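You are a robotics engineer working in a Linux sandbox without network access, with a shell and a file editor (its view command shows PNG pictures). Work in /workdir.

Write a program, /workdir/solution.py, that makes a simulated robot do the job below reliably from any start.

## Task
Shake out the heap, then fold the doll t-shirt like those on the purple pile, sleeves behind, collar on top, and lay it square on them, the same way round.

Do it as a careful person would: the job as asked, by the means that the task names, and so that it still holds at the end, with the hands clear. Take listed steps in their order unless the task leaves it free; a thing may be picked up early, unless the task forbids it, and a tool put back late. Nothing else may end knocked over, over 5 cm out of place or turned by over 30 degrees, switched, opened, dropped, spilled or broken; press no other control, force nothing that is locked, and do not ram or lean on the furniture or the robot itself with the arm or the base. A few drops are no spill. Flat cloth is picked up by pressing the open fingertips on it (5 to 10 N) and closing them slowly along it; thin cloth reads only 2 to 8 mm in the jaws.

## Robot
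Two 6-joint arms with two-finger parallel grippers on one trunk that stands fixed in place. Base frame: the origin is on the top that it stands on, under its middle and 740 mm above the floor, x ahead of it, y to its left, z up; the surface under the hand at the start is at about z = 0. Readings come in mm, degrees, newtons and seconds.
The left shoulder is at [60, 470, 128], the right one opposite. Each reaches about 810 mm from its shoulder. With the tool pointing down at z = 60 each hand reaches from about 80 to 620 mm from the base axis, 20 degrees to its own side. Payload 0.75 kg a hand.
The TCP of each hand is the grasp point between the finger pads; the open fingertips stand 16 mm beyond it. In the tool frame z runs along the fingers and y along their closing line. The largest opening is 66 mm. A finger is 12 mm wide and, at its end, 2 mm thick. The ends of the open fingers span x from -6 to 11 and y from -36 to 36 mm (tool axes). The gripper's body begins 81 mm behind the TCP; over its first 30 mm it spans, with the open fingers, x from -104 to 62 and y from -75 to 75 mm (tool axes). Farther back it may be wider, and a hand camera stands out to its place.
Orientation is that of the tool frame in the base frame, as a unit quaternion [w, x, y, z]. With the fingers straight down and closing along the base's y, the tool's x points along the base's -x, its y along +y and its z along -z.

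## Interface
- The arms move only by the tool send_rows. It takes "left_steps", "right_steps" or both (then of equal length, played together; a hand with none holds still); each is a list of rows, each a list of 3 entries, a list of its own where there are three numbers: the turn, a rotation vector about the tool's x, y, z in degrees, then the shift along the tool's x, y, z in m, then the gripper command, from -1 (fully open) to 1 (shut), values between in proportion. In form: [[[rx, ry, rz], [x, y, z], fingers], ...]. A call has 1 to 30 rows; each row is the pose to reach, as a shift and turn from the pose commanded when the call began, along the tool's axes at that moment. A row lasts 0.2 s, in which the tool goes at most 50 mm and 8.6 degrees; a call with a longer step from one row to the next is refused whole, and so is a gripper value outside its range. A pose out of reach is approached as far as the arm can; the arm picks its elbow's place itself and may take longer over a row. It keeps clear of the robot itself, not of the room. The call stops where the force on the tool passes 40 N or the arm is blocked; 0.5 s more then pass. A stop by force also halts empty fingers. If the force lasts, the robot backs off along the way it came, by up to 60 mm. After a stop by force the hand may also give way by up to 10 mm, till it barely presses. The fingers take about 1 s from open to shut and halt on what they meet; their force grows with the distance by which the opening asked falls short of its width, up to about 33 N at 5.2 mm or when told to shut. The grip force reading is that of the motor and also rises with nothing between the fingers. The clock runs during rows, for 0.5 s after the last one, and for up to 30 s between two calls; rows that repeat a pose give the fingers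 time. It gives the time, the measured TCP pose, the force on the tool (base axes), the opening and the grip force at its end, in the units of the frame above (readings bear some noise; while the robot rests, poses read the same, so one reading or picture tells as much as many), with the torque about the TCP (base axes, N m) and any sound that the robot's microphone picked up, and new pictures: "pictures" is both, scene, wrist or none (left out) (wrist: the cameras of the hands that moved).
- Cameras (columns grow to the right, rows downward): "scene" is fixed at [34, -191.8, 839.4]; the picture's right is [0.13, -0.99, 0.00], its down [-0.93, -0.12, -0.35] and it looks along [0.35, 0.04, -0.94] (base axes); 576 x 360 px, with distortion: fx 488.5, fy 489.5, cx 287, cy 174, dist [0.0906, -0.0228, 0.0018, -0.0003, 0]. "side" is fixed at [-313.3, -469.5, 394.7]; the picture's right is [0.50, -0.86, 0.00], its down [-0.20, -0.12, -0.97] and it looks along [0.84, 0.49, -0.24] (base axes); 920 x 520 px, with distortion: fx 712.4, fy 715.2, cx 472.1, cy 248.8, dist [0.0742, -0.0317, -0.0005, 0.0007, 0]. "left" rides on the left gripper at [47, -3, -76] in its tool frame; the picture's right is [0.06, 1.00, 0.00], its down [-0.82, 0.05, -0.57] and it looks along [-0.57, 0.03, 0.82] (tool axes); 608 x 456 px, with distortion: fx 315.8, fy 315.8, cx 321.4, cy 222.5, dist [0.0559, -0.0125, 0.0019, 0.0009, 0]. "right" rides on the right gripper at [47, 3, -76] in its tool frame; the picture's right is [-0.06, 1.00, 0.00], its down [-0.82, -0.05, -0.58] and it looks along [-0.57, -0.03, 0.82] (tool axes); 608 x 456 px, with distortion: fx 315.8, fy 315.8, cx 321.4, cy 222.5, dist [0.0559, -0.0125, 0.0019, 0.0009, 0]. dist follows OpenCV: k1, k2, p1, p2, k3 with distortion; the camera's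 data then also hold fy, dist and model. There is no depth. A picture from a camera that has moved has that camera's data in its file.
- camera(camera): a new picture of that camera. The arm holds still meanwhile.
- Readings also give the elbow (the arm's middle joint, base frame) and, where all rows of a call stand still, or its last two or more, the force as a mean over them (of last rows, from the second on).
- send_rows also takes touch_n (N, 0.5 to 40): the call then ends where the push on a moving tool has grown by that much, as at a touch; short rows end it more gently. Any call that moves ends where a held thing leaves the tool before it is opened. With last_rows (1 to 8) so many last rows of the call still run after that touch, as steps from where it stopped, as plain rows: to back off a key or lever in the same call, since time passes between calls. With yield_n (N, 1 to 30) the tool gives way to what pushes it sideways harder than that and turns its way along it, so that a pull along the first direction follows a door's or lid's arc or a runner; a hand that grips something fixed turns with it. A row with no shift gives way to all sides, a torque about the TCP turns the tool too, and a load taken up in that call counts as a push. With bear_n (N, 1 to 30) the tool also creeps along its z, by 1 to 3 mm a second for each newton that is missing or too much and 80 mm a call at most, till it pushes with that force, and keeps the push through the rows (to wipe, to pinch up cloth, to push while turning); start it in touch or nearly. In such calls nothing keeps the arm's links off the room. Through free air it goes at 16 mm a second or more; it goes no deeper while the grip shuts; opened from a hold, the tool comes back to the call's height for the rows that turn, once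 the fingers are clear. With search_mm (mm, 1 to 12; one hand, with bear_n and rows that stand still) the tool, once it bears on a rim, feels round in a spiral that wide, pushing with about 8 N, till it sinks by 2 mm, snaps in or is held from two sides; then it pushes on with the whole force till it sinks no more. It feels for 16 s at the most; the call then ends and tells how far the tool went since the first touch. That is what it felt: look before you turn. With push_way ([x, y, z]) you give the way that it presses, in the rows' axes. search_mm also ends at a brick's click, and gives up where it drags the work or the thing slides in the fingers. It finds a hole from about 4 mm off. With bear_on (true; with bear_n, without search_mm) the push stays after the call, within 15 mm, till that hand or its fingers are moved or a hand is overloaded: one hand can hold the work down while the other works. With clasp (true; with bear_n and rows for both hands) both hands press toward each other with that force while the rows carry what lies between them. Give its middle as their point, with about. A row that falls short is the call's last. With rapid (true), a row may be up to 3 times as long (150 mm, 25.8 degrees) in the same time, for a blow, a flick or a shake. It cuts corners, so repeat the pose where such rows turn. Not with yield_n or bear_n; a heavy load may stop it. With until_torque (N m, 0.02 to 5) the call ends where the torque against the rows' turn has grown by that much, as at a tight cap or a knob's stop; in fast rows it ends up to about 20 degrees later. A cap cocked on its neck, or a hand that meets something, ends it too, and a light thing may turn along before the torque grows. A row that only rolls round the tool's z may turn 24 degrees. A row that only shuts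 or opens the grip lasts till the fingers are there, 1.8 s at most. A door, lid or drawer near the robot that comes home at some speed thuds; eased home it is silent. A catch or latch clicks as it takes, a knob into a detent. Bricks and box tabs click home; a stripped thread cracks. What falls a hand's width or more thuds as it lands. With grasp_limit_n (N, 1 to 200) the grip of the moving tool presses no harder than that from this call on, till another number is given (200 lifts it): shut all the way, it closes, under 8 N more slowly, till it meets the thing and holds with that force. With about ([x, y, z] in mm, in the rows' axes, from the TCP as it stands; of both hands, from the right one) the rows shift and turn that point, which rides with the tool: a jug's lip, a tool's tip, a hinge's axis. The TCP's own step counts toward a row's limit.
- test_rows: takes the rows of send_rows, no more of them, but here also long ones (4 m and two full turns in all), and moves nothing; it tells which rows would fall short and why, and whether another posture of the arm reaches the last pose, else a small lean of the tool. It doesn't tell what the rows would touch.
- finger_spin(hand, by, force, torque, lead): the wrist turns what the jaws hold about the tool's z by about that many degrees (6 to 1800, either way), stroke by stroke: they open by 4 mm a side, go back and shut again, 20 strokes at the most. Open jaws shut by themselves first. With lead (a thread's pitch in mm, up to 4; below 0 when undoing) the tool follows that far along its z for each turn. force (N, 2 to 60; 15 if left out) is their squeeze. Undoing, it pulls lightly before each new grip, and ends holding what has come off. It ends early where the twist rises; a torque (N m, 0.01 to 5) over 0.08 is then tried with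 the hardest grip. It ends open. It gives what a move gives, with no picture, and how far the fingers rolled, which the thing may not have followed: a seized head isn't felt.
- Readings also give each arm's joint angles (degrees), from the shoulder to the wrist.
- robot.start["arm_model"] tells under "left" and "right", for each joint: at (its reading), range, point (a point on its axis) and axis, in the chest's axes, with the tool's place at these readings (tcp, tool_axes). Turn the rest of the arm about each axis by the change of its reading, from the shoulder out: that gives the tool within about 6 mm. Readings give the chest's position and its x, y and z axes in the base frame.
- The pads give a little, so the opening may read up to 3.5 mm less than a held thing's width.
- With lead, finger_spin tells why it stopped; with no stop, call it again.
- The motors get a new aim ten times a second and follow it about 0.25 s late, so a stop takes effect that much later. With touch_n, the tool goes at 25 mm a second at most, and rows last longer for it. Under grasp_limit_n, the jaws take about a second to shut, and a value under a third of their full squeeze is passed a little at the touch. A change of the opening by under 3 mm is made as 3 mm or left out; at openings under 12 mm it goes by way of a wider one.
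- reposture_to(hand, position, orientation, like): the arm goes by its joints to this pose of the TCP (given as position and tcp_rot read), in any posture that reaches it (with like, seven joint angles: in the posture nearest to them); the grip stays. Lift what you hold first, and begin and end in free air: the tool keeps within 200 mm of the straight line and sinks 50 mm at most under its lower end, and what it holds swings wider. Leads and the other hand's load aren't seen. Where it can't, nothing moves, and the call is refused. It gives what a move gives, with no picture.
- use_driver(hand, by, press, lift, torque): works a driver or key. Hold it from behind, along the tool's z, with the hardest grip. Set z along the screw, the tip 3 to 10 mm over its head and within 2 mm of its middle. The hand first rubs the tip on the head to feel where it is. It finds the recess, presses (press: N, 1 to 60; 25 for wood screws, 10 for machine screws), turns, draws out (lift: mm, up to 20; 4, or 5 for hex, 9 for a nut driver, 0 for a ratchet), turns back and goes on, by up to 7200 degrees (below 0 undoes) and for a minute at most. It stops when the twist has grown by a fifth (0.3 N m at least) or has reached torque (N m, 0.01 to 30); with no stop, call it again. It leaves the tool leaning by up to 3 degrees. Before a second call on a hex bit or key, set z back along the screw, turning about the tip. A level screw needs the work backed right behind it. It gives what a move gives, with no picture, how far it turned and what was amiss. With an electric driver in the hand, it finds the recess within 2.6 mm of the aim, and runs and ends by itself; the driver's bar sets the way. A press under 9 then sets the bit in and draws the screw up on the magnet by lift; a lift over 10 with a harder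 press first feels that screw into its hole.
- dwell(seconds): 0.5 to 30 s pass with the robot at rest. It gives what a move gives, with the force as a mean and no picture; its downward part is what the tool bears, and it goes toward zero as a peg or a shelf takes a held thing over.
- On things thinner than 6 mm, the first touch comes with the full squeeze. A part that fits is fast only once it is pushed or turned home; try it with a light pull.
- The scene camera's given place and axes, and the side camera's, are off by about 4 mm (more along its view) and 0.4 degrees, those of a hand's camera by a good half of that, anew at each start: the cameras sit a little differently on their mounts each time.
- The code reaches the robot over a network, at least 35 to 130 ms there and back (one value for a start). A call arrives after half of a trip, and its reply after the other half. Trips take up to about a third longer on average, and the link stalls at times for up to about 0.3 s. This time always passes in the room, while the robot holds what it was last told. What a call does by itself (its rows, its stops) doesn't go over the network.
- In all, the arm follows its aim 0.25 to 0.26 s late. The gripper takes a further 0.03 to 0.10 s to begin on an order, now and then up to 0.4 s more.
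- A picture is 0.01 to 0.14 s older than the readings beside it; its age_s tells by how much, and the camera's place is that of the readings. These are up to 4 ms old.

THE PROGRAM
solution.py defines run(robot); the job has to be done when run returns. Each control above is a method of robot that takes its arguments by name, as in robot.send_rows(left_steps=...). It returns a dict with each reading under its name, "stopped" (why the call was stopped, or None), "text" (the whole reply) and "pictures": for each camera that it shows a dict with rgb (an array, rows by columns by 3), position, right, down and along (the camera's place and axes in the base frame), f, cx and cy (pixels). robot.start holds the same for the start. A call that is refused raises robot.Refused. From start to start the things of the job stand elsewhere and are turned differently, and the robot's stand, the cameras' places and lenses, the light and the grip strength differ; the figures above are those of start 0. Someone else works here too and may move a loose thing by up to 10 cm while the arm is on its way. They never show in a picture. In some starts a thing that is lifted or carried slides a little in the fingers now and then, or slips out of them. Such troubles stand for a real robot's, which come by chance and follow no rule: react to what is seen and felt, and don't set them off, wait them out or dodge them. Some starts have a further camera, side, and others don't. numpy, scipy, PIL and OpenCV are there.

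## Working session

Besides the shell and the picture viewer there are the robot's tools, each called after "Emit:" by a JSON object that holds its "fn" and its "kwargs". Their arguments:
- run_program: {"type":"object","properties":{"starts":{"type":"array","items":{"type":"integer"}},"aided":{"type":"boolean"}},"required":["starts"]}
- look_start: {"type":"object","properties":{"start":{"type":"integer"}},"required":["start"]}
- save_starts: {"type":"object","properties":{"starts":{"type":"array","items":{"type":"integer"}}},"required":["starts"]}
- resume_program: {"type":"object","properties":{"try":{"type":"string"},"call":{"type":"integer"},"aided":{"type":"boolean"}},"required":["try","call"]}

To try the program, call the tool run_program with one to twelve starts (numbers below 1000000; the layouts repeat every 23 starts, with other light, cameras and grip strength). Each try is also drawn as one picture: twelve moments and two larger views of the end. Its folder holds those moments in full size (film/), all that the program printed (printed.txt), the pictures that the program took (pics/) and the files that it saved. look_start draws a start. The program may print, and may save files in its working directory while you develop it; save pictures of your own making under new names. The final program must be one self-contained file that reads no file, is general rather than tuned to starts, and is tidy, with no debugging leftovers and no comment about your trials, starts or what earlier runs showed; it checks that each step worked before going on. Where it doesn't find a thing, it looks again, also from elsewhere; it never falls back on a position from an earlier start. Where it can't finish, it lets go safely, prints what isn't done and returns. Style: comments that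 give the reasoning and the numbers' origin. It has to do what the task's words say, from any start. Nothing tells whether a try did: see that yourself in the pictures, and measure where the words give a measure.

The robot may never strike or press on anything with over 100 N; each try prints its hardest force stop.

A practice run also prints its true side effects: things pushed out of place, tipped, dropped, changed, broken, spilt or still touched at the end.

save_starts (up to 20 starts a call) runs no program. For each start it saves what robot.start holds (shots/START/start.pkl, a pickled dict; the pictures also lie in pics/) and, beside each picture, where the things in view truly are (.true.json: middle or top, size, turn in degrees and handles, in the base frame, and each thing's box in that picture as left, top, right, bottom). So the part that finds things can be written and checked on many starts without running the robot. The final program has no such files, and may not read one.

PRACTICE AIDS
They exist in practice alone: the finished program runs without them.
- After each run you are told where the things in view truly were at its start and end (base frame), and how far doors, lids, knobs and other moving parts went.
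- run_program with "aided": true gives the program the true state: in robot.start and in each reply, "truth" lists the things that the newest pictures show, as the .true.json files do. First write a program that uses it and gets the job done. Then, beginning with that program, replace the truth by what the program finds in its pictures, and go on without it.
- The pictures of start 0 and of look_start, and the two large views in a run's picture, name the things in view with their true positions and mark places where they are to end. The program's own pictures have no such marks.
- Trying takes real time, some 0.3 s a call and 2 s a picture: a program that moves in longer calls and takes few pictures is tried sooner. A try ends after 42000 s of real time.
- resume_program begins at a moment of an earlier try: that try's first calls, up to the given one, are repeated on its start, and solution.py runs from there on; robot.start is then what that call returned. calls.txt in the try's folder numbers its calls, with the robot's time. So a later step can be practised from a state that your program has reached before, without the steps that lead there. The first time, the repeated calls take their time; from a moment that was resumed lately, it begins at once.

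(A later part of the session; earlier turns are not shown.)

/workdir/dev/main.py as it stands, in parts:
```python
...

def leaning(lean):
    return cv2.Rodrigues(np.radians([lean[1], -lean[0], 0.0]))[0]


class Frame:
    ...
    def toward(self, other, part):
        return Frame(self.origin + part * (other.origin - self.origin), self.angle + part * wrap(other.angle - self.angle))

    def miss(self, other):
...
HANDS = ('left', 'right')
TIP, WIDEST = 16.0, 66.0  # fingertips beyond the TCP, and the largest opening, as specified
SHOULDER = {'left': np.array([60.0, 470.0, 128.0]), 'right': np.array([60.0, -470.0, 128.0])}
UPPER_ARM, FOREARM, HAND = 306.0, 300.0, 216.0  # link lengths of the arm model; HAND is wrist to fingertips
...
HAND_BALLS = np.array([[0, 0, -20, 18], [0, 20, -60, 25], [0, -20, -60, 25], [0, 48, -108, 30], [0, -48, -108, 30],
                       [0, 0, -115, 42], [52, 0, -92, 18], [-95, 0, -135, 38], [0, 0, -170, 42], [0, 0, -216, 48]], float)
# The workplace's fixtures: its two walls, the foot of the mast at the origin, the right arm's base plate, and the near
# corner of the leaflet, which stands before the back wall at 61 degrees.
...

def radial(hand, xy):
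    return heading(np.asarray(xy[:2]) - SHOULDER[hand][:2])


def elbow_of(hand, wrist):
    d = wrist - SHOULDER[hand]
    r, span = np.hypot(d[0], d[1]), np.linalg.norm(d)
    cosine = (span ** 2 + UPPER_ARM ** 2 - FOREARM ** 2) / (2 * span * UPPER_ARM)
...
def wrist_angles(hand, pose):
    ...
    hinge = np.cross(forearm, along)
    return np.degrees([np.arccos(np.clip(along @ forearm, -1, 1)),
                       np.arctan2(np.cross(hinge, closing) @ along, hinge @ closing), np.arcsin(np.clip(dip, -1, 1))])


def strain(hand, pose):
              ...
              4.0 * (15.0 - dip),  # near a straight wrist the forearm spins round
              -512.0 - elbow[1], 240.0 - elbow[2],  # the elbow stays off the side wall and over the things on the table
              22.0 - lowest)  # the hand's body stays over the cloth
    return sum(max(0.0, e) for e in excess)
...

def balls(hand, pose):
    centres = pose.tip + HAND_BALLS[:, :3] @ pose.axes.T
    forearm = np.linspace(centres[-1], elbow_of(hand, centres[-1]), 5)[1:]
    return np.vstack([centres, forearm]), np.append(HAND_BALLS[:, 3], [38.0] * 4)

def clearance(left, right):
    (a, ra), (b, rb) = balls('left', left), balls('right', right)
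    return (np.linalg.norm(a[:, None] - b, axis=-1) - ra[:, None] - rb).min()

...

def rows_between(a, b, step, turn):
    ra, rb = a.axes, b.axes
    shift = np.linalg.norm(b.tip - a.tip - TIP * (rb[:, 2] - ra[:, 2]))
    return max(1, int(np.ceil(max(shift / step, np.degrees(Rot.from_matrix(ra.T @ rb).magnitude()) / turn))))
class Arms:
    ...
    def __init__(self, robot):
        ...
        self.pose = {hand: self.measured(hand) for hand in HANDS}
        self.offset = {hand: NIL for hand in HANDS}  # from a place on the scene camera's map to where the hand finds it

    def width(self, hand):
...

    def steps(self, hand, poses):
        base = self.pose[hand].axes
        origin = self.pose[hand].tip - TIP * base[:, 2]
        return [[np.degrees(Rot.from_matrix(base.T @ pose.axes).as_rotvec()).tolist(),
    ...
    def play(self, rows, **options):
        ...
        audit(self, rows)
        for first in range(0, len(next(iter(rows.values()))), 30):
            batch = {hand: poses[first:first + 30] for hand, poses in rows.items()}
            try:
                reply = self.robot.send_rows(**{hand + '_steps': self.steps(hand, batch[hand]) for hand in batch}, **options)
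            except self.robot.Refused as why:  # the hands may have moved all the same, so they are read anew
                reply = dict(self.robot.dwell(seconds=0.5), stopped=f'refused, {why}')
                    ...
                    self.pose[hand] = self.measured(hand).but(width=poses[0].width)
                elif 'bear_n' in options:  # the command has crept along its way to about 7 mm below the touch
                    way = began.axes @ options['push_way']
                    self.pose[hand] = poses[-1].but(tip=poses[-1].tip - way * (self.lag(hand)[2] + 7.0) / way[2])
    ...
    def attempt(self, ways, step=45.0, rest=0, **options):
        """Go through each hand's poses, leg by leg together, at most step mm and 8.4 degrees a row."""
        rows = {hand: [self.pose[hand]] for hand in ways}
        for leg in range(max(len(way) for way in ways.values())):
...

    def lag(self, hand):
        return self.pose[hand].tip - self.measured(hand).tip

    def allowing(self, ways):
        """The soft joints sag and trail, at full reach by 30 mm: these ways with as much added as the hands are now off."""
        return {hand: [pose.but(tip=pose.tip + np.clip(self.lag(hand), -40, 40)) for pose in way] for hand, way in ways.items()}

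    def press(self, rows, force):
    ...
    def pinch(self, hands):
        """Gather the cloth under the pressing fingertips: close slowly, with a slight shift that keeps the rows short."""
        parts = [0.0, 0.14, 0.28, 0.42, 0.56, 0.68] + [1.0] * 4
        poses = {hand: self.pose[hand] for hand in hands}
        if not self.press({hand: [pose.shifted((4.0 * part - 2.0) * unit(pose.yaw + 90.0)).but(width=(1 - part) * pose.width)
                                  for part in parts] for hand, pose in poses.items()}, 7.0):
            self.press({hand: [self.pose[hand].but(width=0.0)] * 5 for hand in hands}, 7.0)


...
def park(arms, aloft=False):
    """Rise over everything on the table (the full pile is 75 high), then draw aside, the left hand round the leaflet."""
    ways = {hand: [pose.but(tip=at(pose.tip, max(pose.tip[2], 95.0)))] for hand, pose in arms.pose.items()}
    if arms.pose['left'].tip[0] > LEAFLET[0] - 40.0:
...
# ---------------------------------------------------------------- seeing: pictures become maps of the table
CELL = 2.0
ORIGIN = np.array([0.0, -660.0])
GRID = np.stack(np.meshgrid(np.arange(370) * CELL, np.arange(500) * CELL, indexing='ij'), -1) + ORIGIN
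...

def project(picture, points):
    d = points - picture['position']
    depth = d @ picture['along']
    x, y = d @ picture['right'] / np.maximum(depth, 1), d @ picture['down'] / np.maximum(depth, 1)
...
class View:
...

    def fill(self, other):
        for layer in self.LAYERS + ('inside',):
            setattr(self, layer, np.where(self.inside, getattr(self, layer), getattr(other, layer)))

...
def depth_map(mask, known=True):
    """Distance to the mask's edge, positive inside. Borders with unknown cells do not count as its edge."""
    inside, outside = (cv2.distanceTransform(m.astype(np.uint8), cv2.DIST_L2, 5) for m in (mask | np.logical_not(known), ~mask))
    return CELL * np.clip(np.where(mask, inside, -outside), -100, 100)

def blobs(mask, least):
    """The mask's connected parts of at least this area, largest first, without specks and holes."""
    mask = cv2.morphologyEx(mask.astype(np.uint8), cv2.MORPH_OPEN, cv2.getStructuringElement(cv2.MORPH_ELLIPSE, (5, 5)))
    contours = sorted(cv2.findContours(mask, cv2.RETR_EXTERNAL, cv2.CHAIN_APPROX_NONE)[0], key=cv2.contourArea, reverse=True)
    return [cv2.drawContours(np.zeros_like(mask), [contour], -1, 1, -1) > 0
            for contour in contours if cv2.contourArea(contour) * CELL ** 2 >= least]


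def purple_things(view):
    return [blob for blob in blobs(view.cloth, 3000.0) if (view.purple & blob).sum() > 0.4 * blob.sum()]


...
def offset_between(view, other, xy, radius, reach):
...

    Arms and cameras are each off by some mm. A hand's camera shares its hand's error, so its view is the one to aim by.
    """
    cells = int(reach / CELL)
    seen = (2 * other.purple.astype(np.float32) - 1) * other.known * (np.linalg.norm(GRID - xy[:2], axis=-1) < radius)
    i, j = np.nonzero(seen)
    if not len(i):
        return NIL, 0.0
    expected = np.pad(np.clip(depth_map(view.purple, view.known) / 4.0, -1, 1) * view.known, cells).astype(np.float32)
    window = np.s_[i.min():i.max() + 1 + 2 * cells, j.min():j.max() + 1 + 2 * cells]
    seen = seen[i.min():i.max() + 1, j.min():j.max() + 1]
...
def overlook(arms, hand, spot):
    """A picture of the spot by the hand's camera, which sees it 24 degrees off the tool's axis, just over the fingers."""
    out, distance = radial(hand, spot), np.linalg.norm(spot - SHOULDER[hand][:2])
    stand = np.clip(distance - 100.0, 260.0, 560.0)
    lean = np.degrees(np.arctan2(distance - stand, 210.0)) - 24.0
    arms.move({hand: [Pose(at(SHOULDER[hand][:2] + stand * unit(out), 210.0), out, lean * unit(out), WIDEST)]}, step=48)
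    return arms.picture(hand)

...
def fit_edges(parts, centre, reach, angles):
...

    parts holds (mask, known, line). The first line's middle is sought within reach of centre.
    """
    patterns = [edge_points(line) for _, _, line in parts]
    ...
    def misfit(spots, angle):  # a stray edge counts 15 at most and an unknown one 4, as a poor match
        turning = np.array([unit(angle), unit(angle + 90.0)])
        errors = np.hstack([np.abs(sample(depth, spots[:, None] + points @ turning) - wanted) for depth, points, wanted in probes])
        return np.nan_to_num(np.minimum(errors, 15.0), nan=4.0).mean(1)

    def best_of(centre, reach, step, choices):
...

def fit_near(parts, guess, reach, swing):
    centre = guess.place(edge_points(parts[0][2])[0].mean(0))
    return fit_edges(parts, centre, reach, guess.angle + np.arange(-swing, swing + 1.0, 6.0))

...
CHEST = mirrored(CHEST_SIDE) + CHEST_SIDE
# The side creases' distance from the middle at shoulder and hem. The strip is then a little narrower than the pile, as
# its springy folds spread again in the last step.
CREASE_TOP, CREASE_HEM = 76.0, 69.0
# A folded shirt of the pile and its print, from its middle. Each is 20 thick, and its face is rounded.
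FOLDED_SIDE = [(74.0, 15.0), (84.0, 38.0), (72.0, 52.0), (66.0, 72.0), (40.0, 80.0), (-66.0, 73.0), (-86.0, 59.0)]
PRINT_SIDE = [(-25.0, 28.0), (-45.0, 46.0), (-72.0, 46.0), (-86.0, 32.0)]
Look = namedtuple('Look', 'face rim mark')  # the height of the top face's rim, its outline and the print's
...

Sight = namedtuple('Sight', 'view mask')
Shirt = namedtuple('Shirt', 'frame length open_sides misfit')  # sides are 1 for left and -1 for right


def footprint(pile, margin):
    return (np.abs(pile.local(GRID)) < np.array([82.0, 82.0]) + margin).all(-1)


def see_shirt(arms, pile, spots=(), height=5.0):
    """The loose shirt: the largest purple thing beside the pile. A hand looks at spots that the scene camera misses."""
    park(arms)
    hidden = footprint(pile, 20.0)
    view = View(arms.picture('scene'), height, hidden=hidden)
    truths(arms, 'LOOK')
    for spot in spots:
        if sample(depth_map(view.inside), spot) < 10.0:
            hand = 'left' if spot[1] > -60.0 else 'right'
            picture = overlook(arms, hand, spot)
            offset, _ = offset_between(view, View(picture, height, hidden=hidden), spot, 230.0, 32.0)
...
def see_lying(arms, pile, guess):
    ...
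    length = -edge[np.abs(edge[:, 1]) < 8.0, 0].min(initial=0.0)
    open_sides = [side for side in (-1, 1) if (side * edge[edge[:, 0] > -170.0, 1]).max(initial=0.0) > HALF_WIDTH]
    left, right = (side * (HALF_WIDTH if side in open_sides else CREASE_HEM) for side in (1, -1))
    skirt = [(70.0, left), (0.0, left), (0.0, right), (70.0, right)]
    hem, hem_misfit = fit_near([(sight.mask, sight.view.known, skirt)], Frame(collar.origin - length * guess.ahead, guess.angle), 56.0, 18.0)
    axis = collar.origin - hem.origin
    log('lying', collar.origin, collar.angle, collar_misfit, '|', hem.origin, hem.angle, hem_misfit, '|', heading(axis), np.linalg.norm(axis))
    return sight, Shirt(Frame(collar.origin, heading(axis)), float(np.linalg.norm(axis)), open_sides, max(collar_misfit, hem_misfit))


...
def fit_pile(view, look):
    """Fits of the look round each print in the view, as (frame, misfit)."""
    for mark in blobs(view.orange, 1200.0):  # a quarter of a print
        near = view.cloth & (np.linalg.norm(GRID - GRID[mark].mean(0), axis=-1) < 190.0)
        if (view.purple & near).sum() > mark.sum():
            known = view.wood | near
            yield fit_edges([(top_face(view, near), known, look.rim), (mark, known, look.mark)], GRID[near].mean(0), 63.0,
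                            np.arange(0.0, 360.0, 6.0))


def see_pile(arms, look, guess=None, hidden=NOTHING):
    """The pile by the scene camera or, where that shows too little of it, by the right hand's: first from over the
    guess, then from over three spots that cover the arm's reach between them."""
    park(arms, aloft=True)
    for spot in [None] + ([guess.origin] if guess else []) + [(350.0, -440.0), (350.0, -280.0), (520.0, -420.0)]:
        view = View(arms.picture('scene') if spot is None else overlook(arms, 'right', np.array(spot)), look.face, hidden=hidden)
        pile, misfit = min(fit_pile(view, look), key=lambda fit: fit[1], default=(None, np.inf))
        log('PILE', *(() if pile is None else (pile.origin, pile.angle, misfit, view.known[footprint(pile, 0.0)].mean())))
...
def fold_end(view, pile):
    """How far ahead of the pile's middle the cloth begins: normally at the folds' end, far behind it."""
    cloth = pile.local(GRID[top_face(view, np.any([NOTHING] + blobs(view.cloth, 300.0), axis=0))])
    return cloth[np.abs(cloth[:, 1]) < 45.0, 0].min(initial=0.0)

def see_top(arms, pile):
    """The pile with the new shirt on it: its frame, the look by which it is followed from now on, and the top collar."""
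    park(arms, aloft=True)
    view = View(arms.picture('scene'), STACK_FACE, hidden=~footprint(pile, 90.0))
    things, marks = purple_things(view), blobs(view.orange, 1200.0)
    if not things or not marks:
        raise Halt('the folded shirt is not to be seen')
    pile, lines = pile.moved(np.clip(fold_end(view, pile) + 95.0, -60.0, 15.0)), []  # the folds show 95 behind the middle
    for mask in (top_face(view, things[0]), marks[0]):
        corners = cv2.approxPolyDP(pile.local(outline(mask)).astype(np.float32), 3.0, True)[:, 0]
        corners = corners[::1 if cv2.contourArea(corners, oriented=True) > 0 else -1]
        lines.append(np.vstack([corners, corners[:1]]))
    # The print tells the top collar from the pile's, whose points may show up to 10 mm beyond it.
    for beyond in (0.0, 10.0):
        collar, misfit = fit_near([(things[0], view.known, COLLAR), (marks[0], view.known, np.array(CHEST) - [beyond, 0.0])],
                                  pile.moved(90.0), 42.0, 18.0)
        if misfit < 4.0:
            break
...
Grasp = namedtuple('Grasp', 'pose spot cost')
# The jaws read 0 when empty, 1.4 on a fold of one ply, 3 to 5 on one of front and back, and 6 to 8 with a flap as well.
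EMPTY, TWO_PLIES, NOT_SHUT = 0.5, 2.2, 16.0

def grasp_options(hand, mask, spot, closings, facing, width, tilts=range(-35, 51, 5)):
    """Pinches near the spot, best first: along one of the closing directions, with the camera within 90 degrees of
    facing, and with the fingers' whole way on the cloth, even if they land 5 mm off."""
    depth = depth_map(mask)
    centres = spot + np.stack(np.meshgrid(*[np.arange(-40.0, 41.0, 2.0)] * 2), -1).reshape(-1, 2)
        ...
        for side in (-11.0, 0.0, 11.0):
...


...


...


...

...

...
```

View /workdir/view/a.png

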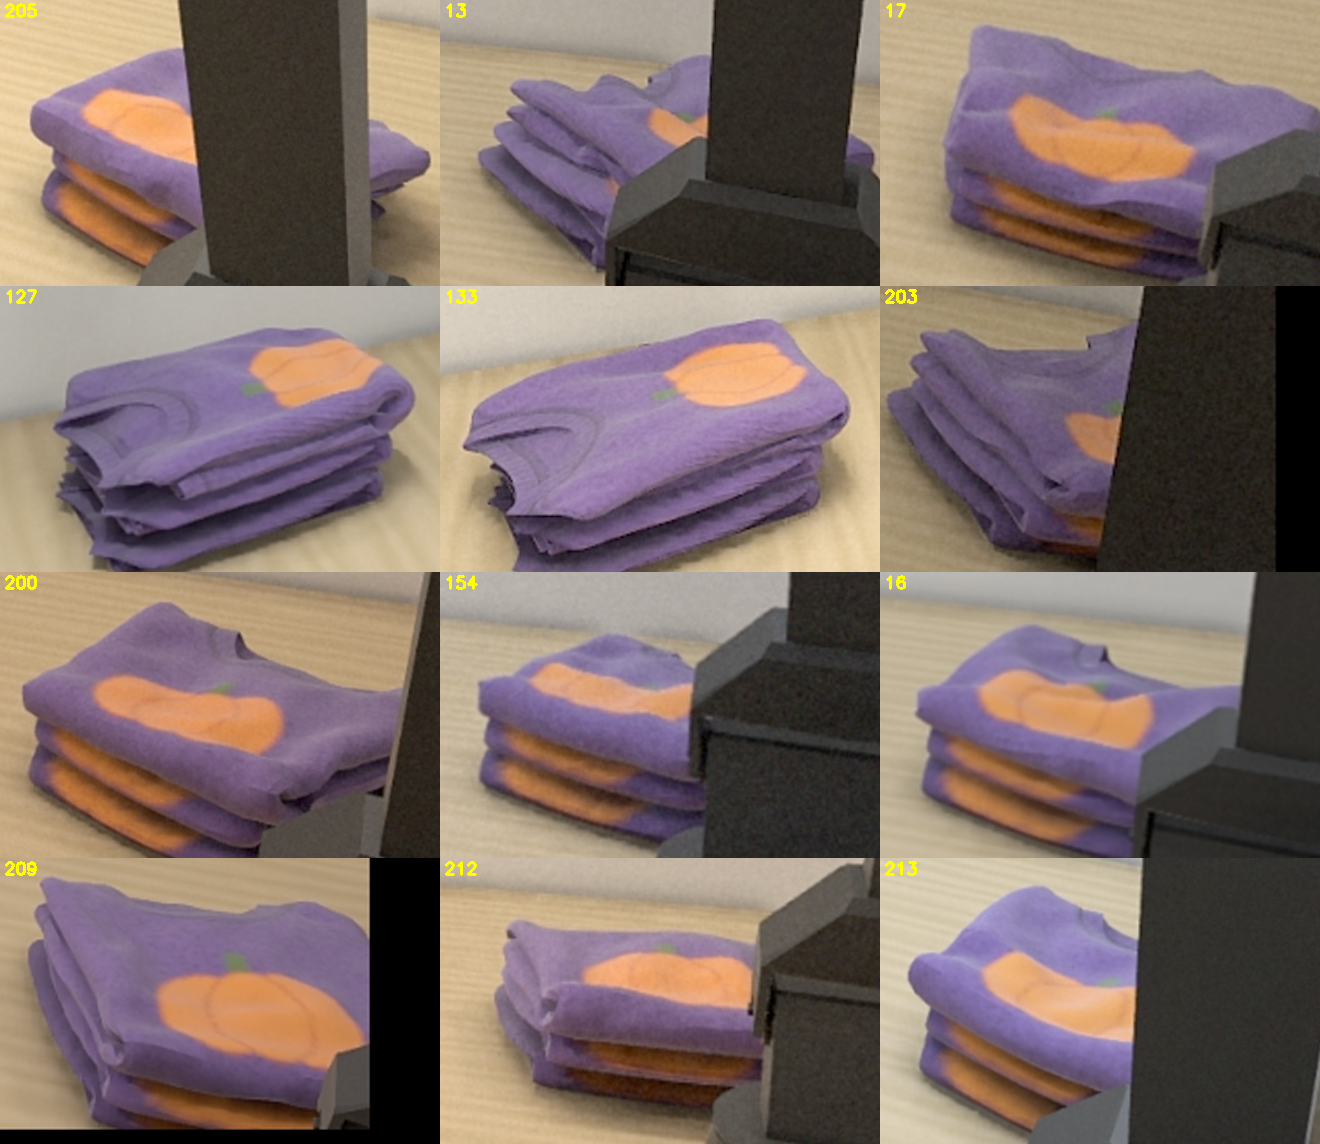

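```bash
cd /workdir && grep -H -E '^(TROUBLE|HALT)' runs/03[6-9]*/log.txt runs/04*/log.txt | cut -c1-160; grep -H 'TEXT' runs/039*/log.txt runs/04*/log.txt | cut -c1-140 | sed 's/runs.//' | head -30; cat > dev/moved.py <<'E'
import glob,re,numpy as np
n=lambda s:[float(x) for x in re.findall(r'-?\d+\.?\d*',s)]
for d in sorted(glob.glob('/workdir/runs/03[6-9]*')+glob.glob('/workdir/runs/04*')):
    try: L=open(d+'/log.txt').read().split('\n')
    except: continue
    k=[i for i,l in enumerate(L) if l.startswith('  plan')]
    if not k: continue
    P=[n(l) for l in L[:k[0]] if l.startswith('PILE') and len(n(l))>3 and n(l)[3]<7 and n(l)[4]>.65]
    offs=[n(l)[:2] for l in L if l.startswith(' offset')]
    m=np.linalg.norm(np.array(P[0][:2])-P[-1][:2]); o=np.linalg.norm(offs,axis=1).max()
    if m>10 or o>18: print(d.split('/')[-1],round(m),round(o))
E
python3 dev/moved.py; grep -c '' runs/041_start17/log.txt; for r in 039 040 041; do for d in runs/${r}_start*; do echo -n "$(grep -c '^lying' $d/log.txt)/$(grep -c '^pinch' $d/log.txt)/$(grep -c '  plan' $d/log.txt) "; done; echo; done
```

```text
runs/039_start18/log.txt:HALT a move was refused: the controller broke the call off; the robot may have moved
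039_start154/log.txt:   TEXT stopped in row 2 (right hand): the force on the tool passed  [4 6 4] [ 148 -266   30]
040_start209/log.txt:   TEXT stopped in row 6 (right hand): the held thing left the tool; [7 3 2] [ 498 -123   19]
040_start210/log.txt:   TEXT stopped in row 3 (right hand): the held thing left the tool; [2 1 2] [ 452 -234   16]
041_start133/log.txt:   TEXT stopped in row 5 (left hand): the held thing left the tool;  [3 2 4] [ 463 -249   20]
036_start131 0 19
037_start146 2 20
037_start147 2 18
039_start18 1 19
040_start201 1 21
88
5/6/4 5/4/4 5/4/6 5/4/3 5/4/4 5/4/5 5/5/3 5/3/5 5/4/5 5/4/5 5/4/5 5/4/4 
5/4/4 5/4/5 5/4/4 5/5/4 5/4/5 5/6/4 5/4/5 5/4/5 5/4/4 5/4/2 5/4/3 5/4/5 
5/4/3 5/4/3 5/4/4 5/4/4 5/4/4 5/4/3 5/5/4 5/4/4 5/4/4 5/4/3 5/4/4 5/4/4 
```

```bash
cd /workdir && cat > dev/side0.py <<'E'
import glob,re,sys,numpy as np
n=lambda s:[float(x) for x in re.findall(r'-?\d+\.?\d*',s)]
for run in sys.argv[1:]:
  for d in sorted(glob.glob(f'/workdir/runs/{run}_start*')):
    L=open(d+'/log.txt').read().split('\n'); e=[l for l in L if l.startswith('END pile')]
    if not e: continue
    k=[i for i,l in enumerate(L) if l.startswith('TOP')][0]; l=e[0]
    pl=[eval(x[x.index('['):])[0][:2] for x in L[k:] if x.startswith('  plan')]
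    c=np.array(eval(l[l.index('corners ')+8:l.index(' oc')])); c=np.array(sorted(c[:,:2].tolist(),key=lambda q:(q[0]>0,q[1])))
    low=n(l[l.index('lower'):l.index('corners')]); neck=n(l[l.index(' neck'):])[:2]
    b=[n(x) for x in L[:k] if x.startswith('PILE')][-1]; t=n(L[k][L[k].index(' in '):]); slid=(np.array(b[:2])-t[:2])@[np.cos(np.radians(b[2])),np.sin(np.radians(b[2]))]
    print(run,d.split('start')[1],'slid',round(slid),pl,'low',low,'fold',c[:2,0].mean(),'neck',neck[0],'top',n(l[l.index('top'):])[0],[x[:16] for x in L[k:] if x.startswith('BROUGHT')])
E
python3 dev/side0.py 040 041
```

```text
040 200 slid 14 [(0, 166), (3, 288)] low [-1.0, -3.0, 2.0] fold -64.5 neck 100.0 top 72.0 ['BROUGHT 1.0 [-9 ']
040 201 slid 0 [(3, 97), (3, 153)] low [5.0, -6.0, 0.0] fold -94.0 neck 79.0 top 73.0 ['BROUGHT 1.0 [-5 ']
040 202 slid 6 [(3, 136), (3, 163)] low [3.0, 8.0, -1.0] fold -99.0 neck 68.0 top 70.0 ['BROUGHT 1.0 [ 6 ']
040 203 slid 1 [(3, 136), (3, 203)] low [11.0, 6.0, -1.0] fold -82.0 neck 85.0 top 72.0 ['BROUGHT 1.0 [ 6 ']
040 204 slid 1 [(0, 136), (3, 206)] low [-3.0, -7.0, 3.0] fold -83.5 neck 87.0 top 71.0 ['BROUGHT 1.0 [ 8 ']
040 205 slid 31 [(0, 192), (3, 236)] low [-8.0, -8.0, 2.0] fold -56.0 neck 102.0 top 75.0 ['BROUGHT 1.0 [ 0 ']
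040 206 slid 9 [(3, 111), (3, 95)] low [21.0, 14.0, 0.0] fold -88.0 neck 88.0 top 71.0 ['BROUGHT 1.0 [-12']
040 207 slid 9 [(3, 141), (3, 167)] low [16.0, 8.0, -1.0] fold -91.0 neck 81.0 top 70.0 ['BROUGHT 1.0 [3 0']
040 208 slid 12 [(0, 97), (3, 351)] low [-2.0, -3.0, 4.0] fold -90.5 neck 84.0 top 70.0 ['BROUGHT 1.0 [ 5 ']
040 209 slid 2 [(3, 229)] low [20.0, 2.0, 0.0] fold -80.5 neck 91.0 top 72.0 ['BROUGHT 1.0 [ 3 ']
040 210 slid 11 [(3, 191), (3, 61)] low [8.0, 9.0, -4.0] fold -102.5 neck 68.0 top 69.0 ['BROUGHT 1.0 [ 7 ']
040 211 slid 8 [(3, 115), (3, 205)] low [10.0, -9.0, 2.0] fold -96.0 neck 76.0 top 70.0 ['BROUGHT 1.0 [14 ']
041 127 slid 15 [(3, 285)] low [14.0, 5.0, -1.0] fold -95.0 neck 76.0 top 74.0 ['BROUGHT 1.0 [ 8 ']
041 13 slid 4 [(3, 300)] low [14.0, 5.0, 2.0] fold -84.0 neck 86.0 top 76.0 ['BROUGHT 1.0 [-5 ']
041 133 slid 13 [(3, 136), (3, 157)] low [11.0, 8.0, 0.0] fold -98.0 neck 81.0 top 70.0 ['BROUGHT 1.0 [9 1']
041 154 slid 10 [(0, 136), (3, 299)] low [-2.0, -4.0, 2.0] fold -89.5 neck 85.0 top 71.0 ['BROUGHT 1.0 [-14']
041 16 slid 3 [(0, 136), (3, 302)] low [-4.0, -6.0, 3.0] fold -90.0 neck 84.0 top 75.0 ['BROUGHT 1.0 [ 3 ']
041 17 slid 6 [(3, 236)] low [9.0, -7.0, 0.0] fold -88.5 neck 76.0 top 75.0 ['BROUGHT 1.0 [-12']
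041 200 slid 9 [(0, 115), (3, 290)] low [-3.0, -4.0, 5.0] fold -85.5 neck 88.0 top 71.0 ['BROUGHT 1.0 [-8 ']
041 203 slid 15 [(3, 203), (3, 138)] low [22.0, 9.0, 0.0] fold -86.0 neck 85.0 top 72.0 ['BROUGHT 1.0 [10 ']
041 205 slid 11 [(0, 136), (3, 251)] low [-2.0, -7.0, 5.0] fold -91.0 neck 79.0 top 70.0 ['BROUGHT 1.0 [-8 ']
041 209 slid -1 [(3, 154), (3, 84)] low [15.0, 6.0, 2.0] fold -84.5 neck 88.0 top 69.0 ['BROUGHT 1.0 [0 2']
041 212 slid 17 [(3, 97), (3, 162)] low [19.0, 1.0, -1.0] fold -95.0 neck 81.0 top 72.0 ['BROUGHT 1.0 [13 ']
041 213 slid 17 [(0, 115), (3, 294)] low [-1.0, -10.0, 3.0] fold -93.5 neck 81.0 top 74.0 ['BROUGHT 1.0 [-11']
```

```bash
cd /workdir && grep -B8 -A10 'TEXT' runs/039_start154/log.txt | cut -c1-200; grep -n -i 'force' runs/039_start154/calls.txt | head; for d in runs/040_start* runs/041_start*; do awk '/^TOP/{t=1} t&&/  plan.*\[\(0,/{p=1} p&&/^ down|^  e|tilt/{printf "%s;",$0} p&&/tilt/{print ""; exit}' $d/log.txt | tr -s ' ' | cut -c1-150; done
```

```text
 force [2 7 3] [ 88  51   0  45 -24  58  31]
dragged t=184.6 | l [ 156 -193   58] e=[ 6  5 -9] w=7.0 | r [ 208 -287   58] e=[ 0  1 -4] w=8.4
 roll [7, 8] ends [([-73,  47]), ([-73, -50])]
TOP [81 17 12] 5.8 [-138  -88] [69 79]
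LAID {'name': 'purple doll t-shirt', 'centre': [241.0, -220.0, 52.0], 'corners': [[147.0, -183.0, 52.0], [196.0, -310.0, 56.0], [353.0, -256.0, 41.0], [299.0, -127.0, 38.0]], 'top_z': 74.0, 'own_corne
OVER -6.4
  plan 704.5 [(0, 97, 14), (3, 295, -68)]
 down [2 1 6]
   TEXT stopped in row 2 (right hand): the force on the tool passed  [4 6 4] [ 148 -266   30]
  e [-66 -19   8] 8.0
  e [-123  -43    8] 8.0
   tilt 10.0 flip 0.0
PILE [ 244 -208] 25.0 5.7 1.0
  off [-110   15  -15] with [-3 -8] 0.0
  plan 722.4 [(0, 136, 0), (3, 283, -51)]
 down [-3 -1  3]
  e [-7 -9  1] 7.6
  e [-4 -5 -0] 8.8
  e [-3 -2 -1] 9.7
 down [ 2 10 1]; e [-2 6 4] 7.7; e [-2 3 0] 9.2; e [-1 2 1] 10.0; tilt 10.0 flip 0.0;
 down [-1 0 1]; e [-4 -5 3] 8.8; e [-5 -2 1] 9.2; e [-3 -0 1] 10.3; tilt 10.0 flip 0.0;
 down [3 0 3]; e [-1 -5 5] 7.2; e [-1 0 2] 7.3; e [-3 0 2] 7.9; tilt 10.0 flip 0.0;
 down [ 5 3 -1]; e [ 2 -0 3] 6.7; e [-1 0 3] 7.6; tilt 10.0 flip 0.0;
 down [0 1 1]; e [-4 -5 3] 8.9; e [-3 -0 2] 8.9; e [-2 -1 0] 9.2; tilt 10.0 flip 0.0;
 down [ 4 -1 4]; e [ 0 -7 3] 7.8; e [-1 -3 2] 8.3; e [-1 -1 -1] 10.3; tilt 10.0 flip 0.0;
 down [-3 5 1]; e [-7 -2 4] 7.7; e [-5 1 1] 9.2; tilt 10.0 flip 0.0;
 down [ 1 -0 1]; e [-2 -4 4] 7.4; e [-3 -2 2] 7.1; e [-1 -1 1] 8.0; tilt 10.0 flip 0.0;
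 down [3 3 2]; e [-0 -2 4] 8.2; e [-2 -0 1] 8.5; tilt 10.0 flip 0.0;
```

```bash
cd /workdir && cat dev/mk.py dev/dry.py dev/dryall.sh; python3 dev/mk.py final; awk 'length>120' solution.py | wc -l; wc -l solution.py; python3 -m pyflakes solution.py 2>&1 | head; python3 -m black --version 2>&1 | head -1; python3 -c "import pycodestyle" ; python3 dev/mk.py dev
```

```text
import sys,re,ast
s=open('/workdir/dev/main.py').read()
if sys.argv[1]=='dev': s=s.replace('#DEBUG\n',open('/workdir/dev/dbg2.py').read())
else: s=''.join(l for l in s.replace('\n#DEBUG\n','').splitlines(True) if not re.match(r'\s*(log|rep|snap|audit|note|truths)\(',l))
for extra in sys.argv[2:]: s+='\n\n'+open(f'/workdir/dev/{extra}.py').read()
ast.parse(s); open('/workdir/solution.py','w').write(s); print(len(s.splitlines()),'lines')
"""dry.py n...: kinematic dry run of main.py with stubbed perception"""
import sys,time,io; sys.path.insert(0,'/workdir/dev')
from fake import *
F=S['Frame']; G=S['GRID']; real=dict(S)
def go(n,seed=0):
    S.update(real); rng=np.random.default_rng(n+1000*seed); buf=io.StringIO(); S['_LOG']=buf
    P=S['PILES'][n%23]; W=dict(pile=F(P[:2],P[2]),stage='heap',f=F((345+rng.normal(0,6),98+rng.normal(0,6)),75+rng.normal(0,3)),L=338)
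    def poly():
        st=W['stage']
        if st in('pleat','flat'): return [(a if a>-200 else -W['L'],b) for a,b in FULL]
        strip=[(-9,18),(0,41),(-22,78),(-338,75)]
        return S['mirrored'](half if st=='x' else strip)+(half if st=='one' else strip)
    class V:
        def __init__(s,mask,h):
            s.cloth=s.purple=mask; s.wood=~mask; s.known=s.inside=np.ones_like(mask); s.orange=mask; s.height=h; s.camera=np.array([34,-190,840.])
    def see_shirt(arms,pile,spots=(),height=5.):
        if W['stage']=='heap':
            S['park'](arms); v=S['View'](arms.picture('scene'),3.,hidden=S['footprint'](pile,20.)); return S['Sight'](v,S['purple_things'](v)[0])
        S['park'](arms); m=shape(W['f'],poly()); return S['Sight'](V(m,height),m)
    def after(name,fn):
        def w(*a,**k):
            r=real[name](*a,**k); fn(r,*a); return r
        S[name]=w
    after('shake_out',lambda *a:W.update(stage='pleat',L=240))
    after('smooth',lambda *a:W.update(stage='flat',L=334))
    after('tuck',lambda r,arms,sight,shirt:W.update(stage='one' if len(shirt.open_sides)==2 else 'two'))
    def slid(r,arms,rows,*a):
        if W['stage']=='two': R=S['RUNWAY']; W['f']=F(R.origin+rng.normal(0,6,2),R.angle+rng.normal(0,2))
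    after('press_and_slide',slid)
    def pushed(r,arms,pile,shift,turn,top): r=S['pushed'](pile,shift,turn); W['pile']=F(r.origin+rng.normal(0,3,2),r.angle+rng.normal(0,2))
    after('push',pushed)
    def see_pile(arms,look,guess=None,hidden=None):
        S['park'](arms,aloft=True); return W['pile']
    S['waist_marks']=lambda view,waist,side: real['waist_marks'](view,waist,side)*[0,1] if isinstance(view,V) else np.array([0,side*75.-W['f'].local(waist.origin)[1]])+rng.normal(0,4,2)
    S.update(see_top=lambda arms,pile:(S['park'](arms,aloft=True),(pile,S['PILE']._replace(face=60.,rim=np.array(S['PILE'].rim)),F(pile.place([88,rng.normal(0,14)]),pile.angle)))[1],see_shirt=see_shirt,see_pile=see_pile,offset_between=lambda *a:(rng.normal(0,4,2),1.0))
    r=Fake(n); t=time.process_time(); S['run'](r)
    return r.t,time.process_time()-t,buf.getvalue()
if __name__=='__main__':
    for n in map(int,sys.argv[2:]):
        t,c,L=go(n); print('==',n,round(t),'s cpu',round(c))
        print(L if sys.argv[1]=='v' else '\n'.join(l for l in L.split('\n') if any(k in l for k in('NEAR','ROOM','STRAIN','ROLL','HALT','BROUGHT',' roll','plan'))))
seq 0 22 | xargs -P 2 -n 12 python3 /workdir/dev/dry.py q 2>&1 | awk '/^==/{printf "\n%s %s:",$2,$3;next}{printf "|%s",$0}' | sed -E 's/ +/ /g; s/plan [0-9.]+ //g; s/, /,/g; s/ends \[[^|]*//; s/BROUGHT[^|]*/B/g; s/(\([0-9],[0-9-]+,[0-9-]+\)),\([^]]*\]/\1/g; s/[][]//g; s/\| /|/g' | cut -c1-260
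1139 lines
54
1139 solution.py
python3.13: No module named pyflakes
python3.13: No module named black
1226 linesTraceback (most recent call last):
  File "<string>", line 1, in <module>
    import pycodestyle
ModuleNotFoundError: No module named 'pycodestyle'
```

```bash
cd /workdir && cat > dev/edit42.py <<'EOF'
s=open('/workdir/dev/main_041.py').read()
def R(a,b):
    global s
    assert s.count(a)==1,(s.count(a),a)
    s=s.replace(a,b)

# ---- geometry, arms
R('''def leaning(lean):
    return''','''def leaning(lean):
    """The rotation that tilts what points straight down by so many degrees toward x and y."""
    return''')
R('''        return Frame(self.origin + part * (other.origin - self.origin), self.angle + part * wrap(other.angle - self.angle))
''','''        shift, turn = other.origin - self.origin, wrap(other.angle - self.angle)
        return Frame(self.origin + part * shift, self.angle + part * turn)
''')
R('''                       [0, 0, -115, 42], [52, 0, -92, 18], [-95, 0, -135, 38], [0, 0, -170, 42], [0, 0, -216, 48]], float)
''','''                       [0, 0, -115, 42], [52, 0, -92, 18], [-95, 0, -135, 38], [0, 0, -170, 42], [0, 0, -216, 48]])
''')
R('''def radial(hand, xy):
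''','''def radial(hand, xy):
    """The heading from the hand's shoulder to a place."""
''')
R('''def elbow_of(hand, wrist):
''','''def elbow_of(hand, wrist):
    """The elbow stands over the line from shoulder to wrist."""
''')
R('''    return np.degrees([np.arccos(np.clip(along @ forearm, -1, 1)),
                       np.arctan2(np.cross(hinge, closing) @ along, hinge @ closing), np.arcsin(np.clip(dip, -1, 1))])
''','''    roll = np.arctan2(np.cross(hinge, closing) @ along, hinge @ closing)
    return np.degrees([np.arccos(np.clip(along @ forearm, -1, 1)), roll, np.arcsin(np.clip(dip, -1, 1))])
''')
R('''              -512.0 - elbow[1], 240.0 - elbow[2],  # the elbow stays off the side wall and over the things on the table
''','''              -512.0 - elbow[1],  # the elbow stays off the side wall
              240.0 - elbow[2],  # and over the things on the table
''')
R('''def balls(hand, pose):
''','''def balls(hand, pose):
    """Centres and radii of the balls that cover hand and forearm."""
''')
R('''def clearance(left, right):
''','''def clearance(left, right):
    """The gap between the two arms in these poses."""
''')
R('''def rows_between(a, b, step, turn):
''','''def rows_between(a, b, step, turn):
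    """How many rows of at most this step and turn lead from one pose to the other."""
''')
R('''        self.offset = {hand: NIL for hand in HANDS}  # from a place on the scene camera's map to where the hand finds it
''','''        self.offset = {hand: NIL for hand in HANDS}  # from a place on the map to where the hand finds it
''')
R('''    def steps(self, hand, poses):
''','''    def steps(self, hand, poses):
        """The poses as rows of send_rows."""
''')
R('''        for first in range(0, len(next(iter(rows.values()))), 30):
            batch = {hand: poses[first:first + 30] for hand, poses in rows.items()}
            try:
                reply = self.robot.send_rows(**{hand + '_steps': self.steps(hand, batch[hand]) for hand in batch}, **options)
''','''        for first in range(0, len(next(iter(rows.values()))), MOST_ROWS):
            batch = {hand: poses[first:first + MOST_ROWS] for hand, poses in rows.items()}
            steps = {hand + '_steps': self.steps(hand, poses) for hand, poses in batch.items()}
            try:
                reply = self.robot.send_rows(**steps, **options)
''')
R('''TIP, WIDEST = 16.0, 66.0  # fingertips beyond the TCP, and the largest opening, as specified
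''','''# As specified: the fingertips beyond the TCP, the largest opening, the most rows of a call, and the shoulders.
TIP, WIDEST, MOST_ROWS = 16.0, 66.0, 30
PRESS = 7.0  # N on cloth that is to be pinched, amid the 5 to 10 that the task gives
''')
R('''                elif 'bear_n' in options:  # the command has crept along its way to about 7 mm below the touch
''','''                elif 'bear_n' in options:  # the command has crept on till the soft arm yields by about 7 mm
''')
R('''        """Go through each hand's poses, leg by leg together, at most step mm and 8.4 degrees a row."""
''','''        """Go through each hand's poses, leg by leg together, then rest for so many rows; False where stopped early.

        A row may turn by 8.6 degrees. Legs are cut a little finer than that and the step, as easing lengthens them.
        """
''')
R('''    def lag(self, hand):
''','''    def lag(self, hand):
        """From where the fingertips are to where they are told to be."""
''')
R('''        """The soft joints sag and trail, at full reach by 30 mm: these ways with as much added as the hands are now off."""
        return {hand: [pose.but(tip=pose.tip + np.clip(self.lag(hand), -40, 40)) for pose in way] for hand, way in ways.items()}
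''','''        """These ways with the present lag added: the soft joints sag and trail, at full reach by 30 mm."""
        return {hand: [pose.but(tip=pose.tip + np.clip(self.lag(hand), -40, 40)) for pose in way]
                for hand, way in ways.items()}
''')
R('''        """Gather the cloth under the pressing fingertips: close slowly, with a slight shift that keeps the rows short."""
        parts = [0.0, 0.14, 0.28, 0.42, 0.56, 0.68] + [1.0] * 4
        poses = {hand: self.pose[hand] for hand in hands}
        if not self.press({hand: [pose.shifted((4.0 * part - 2.0) * unit(pose.yaw + 90.0)).but(width=(1 - part) * pose.width)
                                  for part in parts] for hand, pose in poses.items()}, 7.0):
            self.press({hand: [self.pose[hand].but(width=0.0)] * 5 for hand in hands}, 7.0)
''','''        """Gather the cloth under the pressing fingertips by closing them slowly.

        The rows shift by 4 mm in all, as rows that stand still would each wait for the fingers. The last 12 mm or so
        close in one go, as smaller openings are reached by way of a wider one.
        """
        def closing(pose):
            return [pose.shifted((4.0 * part - 2.0) * unit(pose.yaw + 90.0)).but(width=(1 - part) * pose.width)
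                    for part in [0.0, 0.14, 0.28, 0.42, 0.56, 0.68] + [1.0] * 4]

        if not self.press({hand: closing(self.pose[hand]) for hand in hands}, PRESS):
            # Cloth that gives way in the jaws can pass for a lost load, which stops them half shut.
            self.press({hand: [self.pose[hand].but(width=0.0)] * 5 for hand in hands}, PRESS)
''')
R('''    """Rise over everything on the table (the full pile is 75 high), then draw aside, the left hand round the leaflet."""
''','''    """Rise over the full pile, which is 75 high, then draw aside, the left hand round the leaflet."""
''')

# ---- seeing
R('''CELL = 2.0
''','''CELL = 2.0  # about one pixel of the scene camera
''')
R('''def project(picture, points):
''','''def project(picture, points):
    """The column and row at which the picture shows these points."""
''')
R('''    def fill(self, other):
''','''    def fill(self, other):
        """Take from the other view what lies outside this one."""
''')
R('''    inside, outside = (cv2.distanceTransform(m.astype(np.uint8), cv2.DIST_L2, 5) for m in (mask | np.logical_not(known), ~mask))
''','''    inside, outside = (cv2.distanceTransform(cells.astype(np.uint8), cv2.DIST_L2, 5)
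                       for cells in (mask | np.logical_not(known), ~mask))
''')
R('''    mask = cv2.morphologyEx(mask.astype(np.uint8), cv2.MORPH_OPEN, cv2.getStructuringElement(cv2.MORPH_ELLIPSE, (5, 5)))
    contours = sorted(cv2.findContours(mask, cv2.RETR_EXTERNAL, cv2.CHAIN_APPROX_NONE)[0], key=cv2.contourArea, reverse=True)
    return [cv2.drawContours(np.zeros_like(mask), [contour], -1, 1, -1) > 0
            for contour in contours if cv2.contourArea(contour) * CELL ** 2 >= least]


def purple_things(view):
    return [blob for blob in blobs(view.cloth, 3000.0) if (view.purple & blob).sum() > 0.4 * blob.sum()]
''','''    speck = cv2.getStructuringElement(cv2.MORPH_ELLIPSE, (5, 5))
    mask = cv2.morphologyEx(mask.astype(np.uint8), cv2.MORPH_OPEN, speck)
    contours = cv2.findContours(mask, cv2.RETR_EXTERNAL, cv2.CHAIN_APPROX_NONE)[0]
    return [cv2.drawContours(np.zeros_like(mask), [contour], -1, 1, -1) > 0
            for contour in sorted(contours, key=cv2.contourArea, reverse=True)
            if cv2.contourArea(contour) * CELL ** 2 >= least]


def cells_of(mask, least):
    """The places of the cells in the mask's parts of at least this area."""
    return GRID[np.any([NOTHING] + blobs(mask, least), axis=0)]


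def purple_things(view):
    """Patches of cloth, largely purple, of at least an eighth of a folded shirt's area."""
    return [blob for blob in blobs(view.cloth, 3000.0) if (view.purple & blob).sum() > 0.4 * blob.sum()]


def prints(mask):
    """Patches of at least a quarter of the area of a shirt's print."""
    return blobs(mask, 1200.0)
''')
R('''    Arms and cameras are each off by some mm. A hand's camera shares its hand's error, so its view is the one to aim by.
''','''    Arms and cameras are each off by some mm. A hand's camera shares its hand's error, so it is the one to aim by.
''')
R('''    seen = (2 * other.purple.astype(np.float32) - 1) * other.known * (np.linalg.norm(GRID - xy[:2], axis=-1) < radius)
''','''    near = np.linalg.norm(GRID - xy[:2], axis=-1) < radius
    seen = (2 * other.purple.astype(np.float32) - 1) * other.known * near
''')
R('''    expected = np.pad(np.clip(depth_map(view.purple, view.known) / 4.0, -1, 1) * view.known, cells).astype(np.float32)
''','''    expected = np.clip(depth_map(view.purple, view.known) / 4.0, -1, 1) * view.known
    expected = np.pad(expected, cells).astype(np.float32)
''')
R('''    """A picture of the spot by the hand's camera, which sees it 24 degrees off the tool's axis, just over the fingers."""
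''','''    """A picture of the spot by the hand's camera, from 210 up and 24 degrees off the tool's axis, over the fingers."""
''')
R('''    arms.move({hand: [Pose(at(SHOULDER[hand][:2] + stand * unit(out), 210.0), out, lean * unit(out), WIDEST)]}, step=48)
''','''    tip = at(SHOULDER[hand][:2] + stand * unit(out), 210.0)
    arms.move({hand: [Pose(tip, out, lean * unit(out), WIDEST)]}, step=48)
''')
R('''    parts holds (mask, known, line). The first line's middle is sought within reach of centre.
''','''    parts holds (mask, known, line). The first line's middle is sought within reach of centre, coarsely, then finely.
    Probes 4 mm to each side of a line should find the mask's edge at that distance. Under 5 is a good fit.
''')
R('''        errors = np.hstack([np.abs(sample(depth, spots[:, None] + points @ turning) - wanted) for depth, points, wanted in probes])
''','''        errors = np.hstack([np.abs(sample(depth, spots[:, None] + points @ turning) - wanted)
                            for depth, points, wanted in probes])
''')
R('''def fit_near(parts, guess, reach, swing):
''','''def fit_near(parts, guess, reach, swing):
    """As fit_edges, within reach and swing of the frame that is guessed."""
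''')
R('''# The side creases' distance from the middle at shoulder and hem. The strip is then a little narrower than the pile, as
# its springy folds spread again in the last step.
CREASE_TOP, CREASE_HEM = 76.0, 69.0
# A folded shirt of the pile and its print, from its middle. Each is 20 thick, and its face is rounded.
''','''# The side creases' distance from the middle at shoulder and hem. The strip is then a little narrower than the pile, as
# its springy folds spread again in the last step.
CREASE_TOP, CREASE_HEM = 76.0, 70.0
# A folded shirt of the pile and its print, measured from its middle. Each is 20 thick, and its face is rounded.
FOLDED_HALF = np.array([89.0, 81.5])  # half its length and width
''')
R('''    return (np.abs(pile.local(GRID)) < np.array([82.0, 82.0]) + margin).all(-1)
''','''    return (np.abs(pile.local(GRID)) < 82.0 + margin).all(-1)
''')
R('''def footprint(pile, margin):
''','''def footprint(pile, margin):
    """The cells under the pile, taken as a square, and within the margin round it."""
''')
R('''def see_shirt(arms, pile, spots=(), height=5.0):
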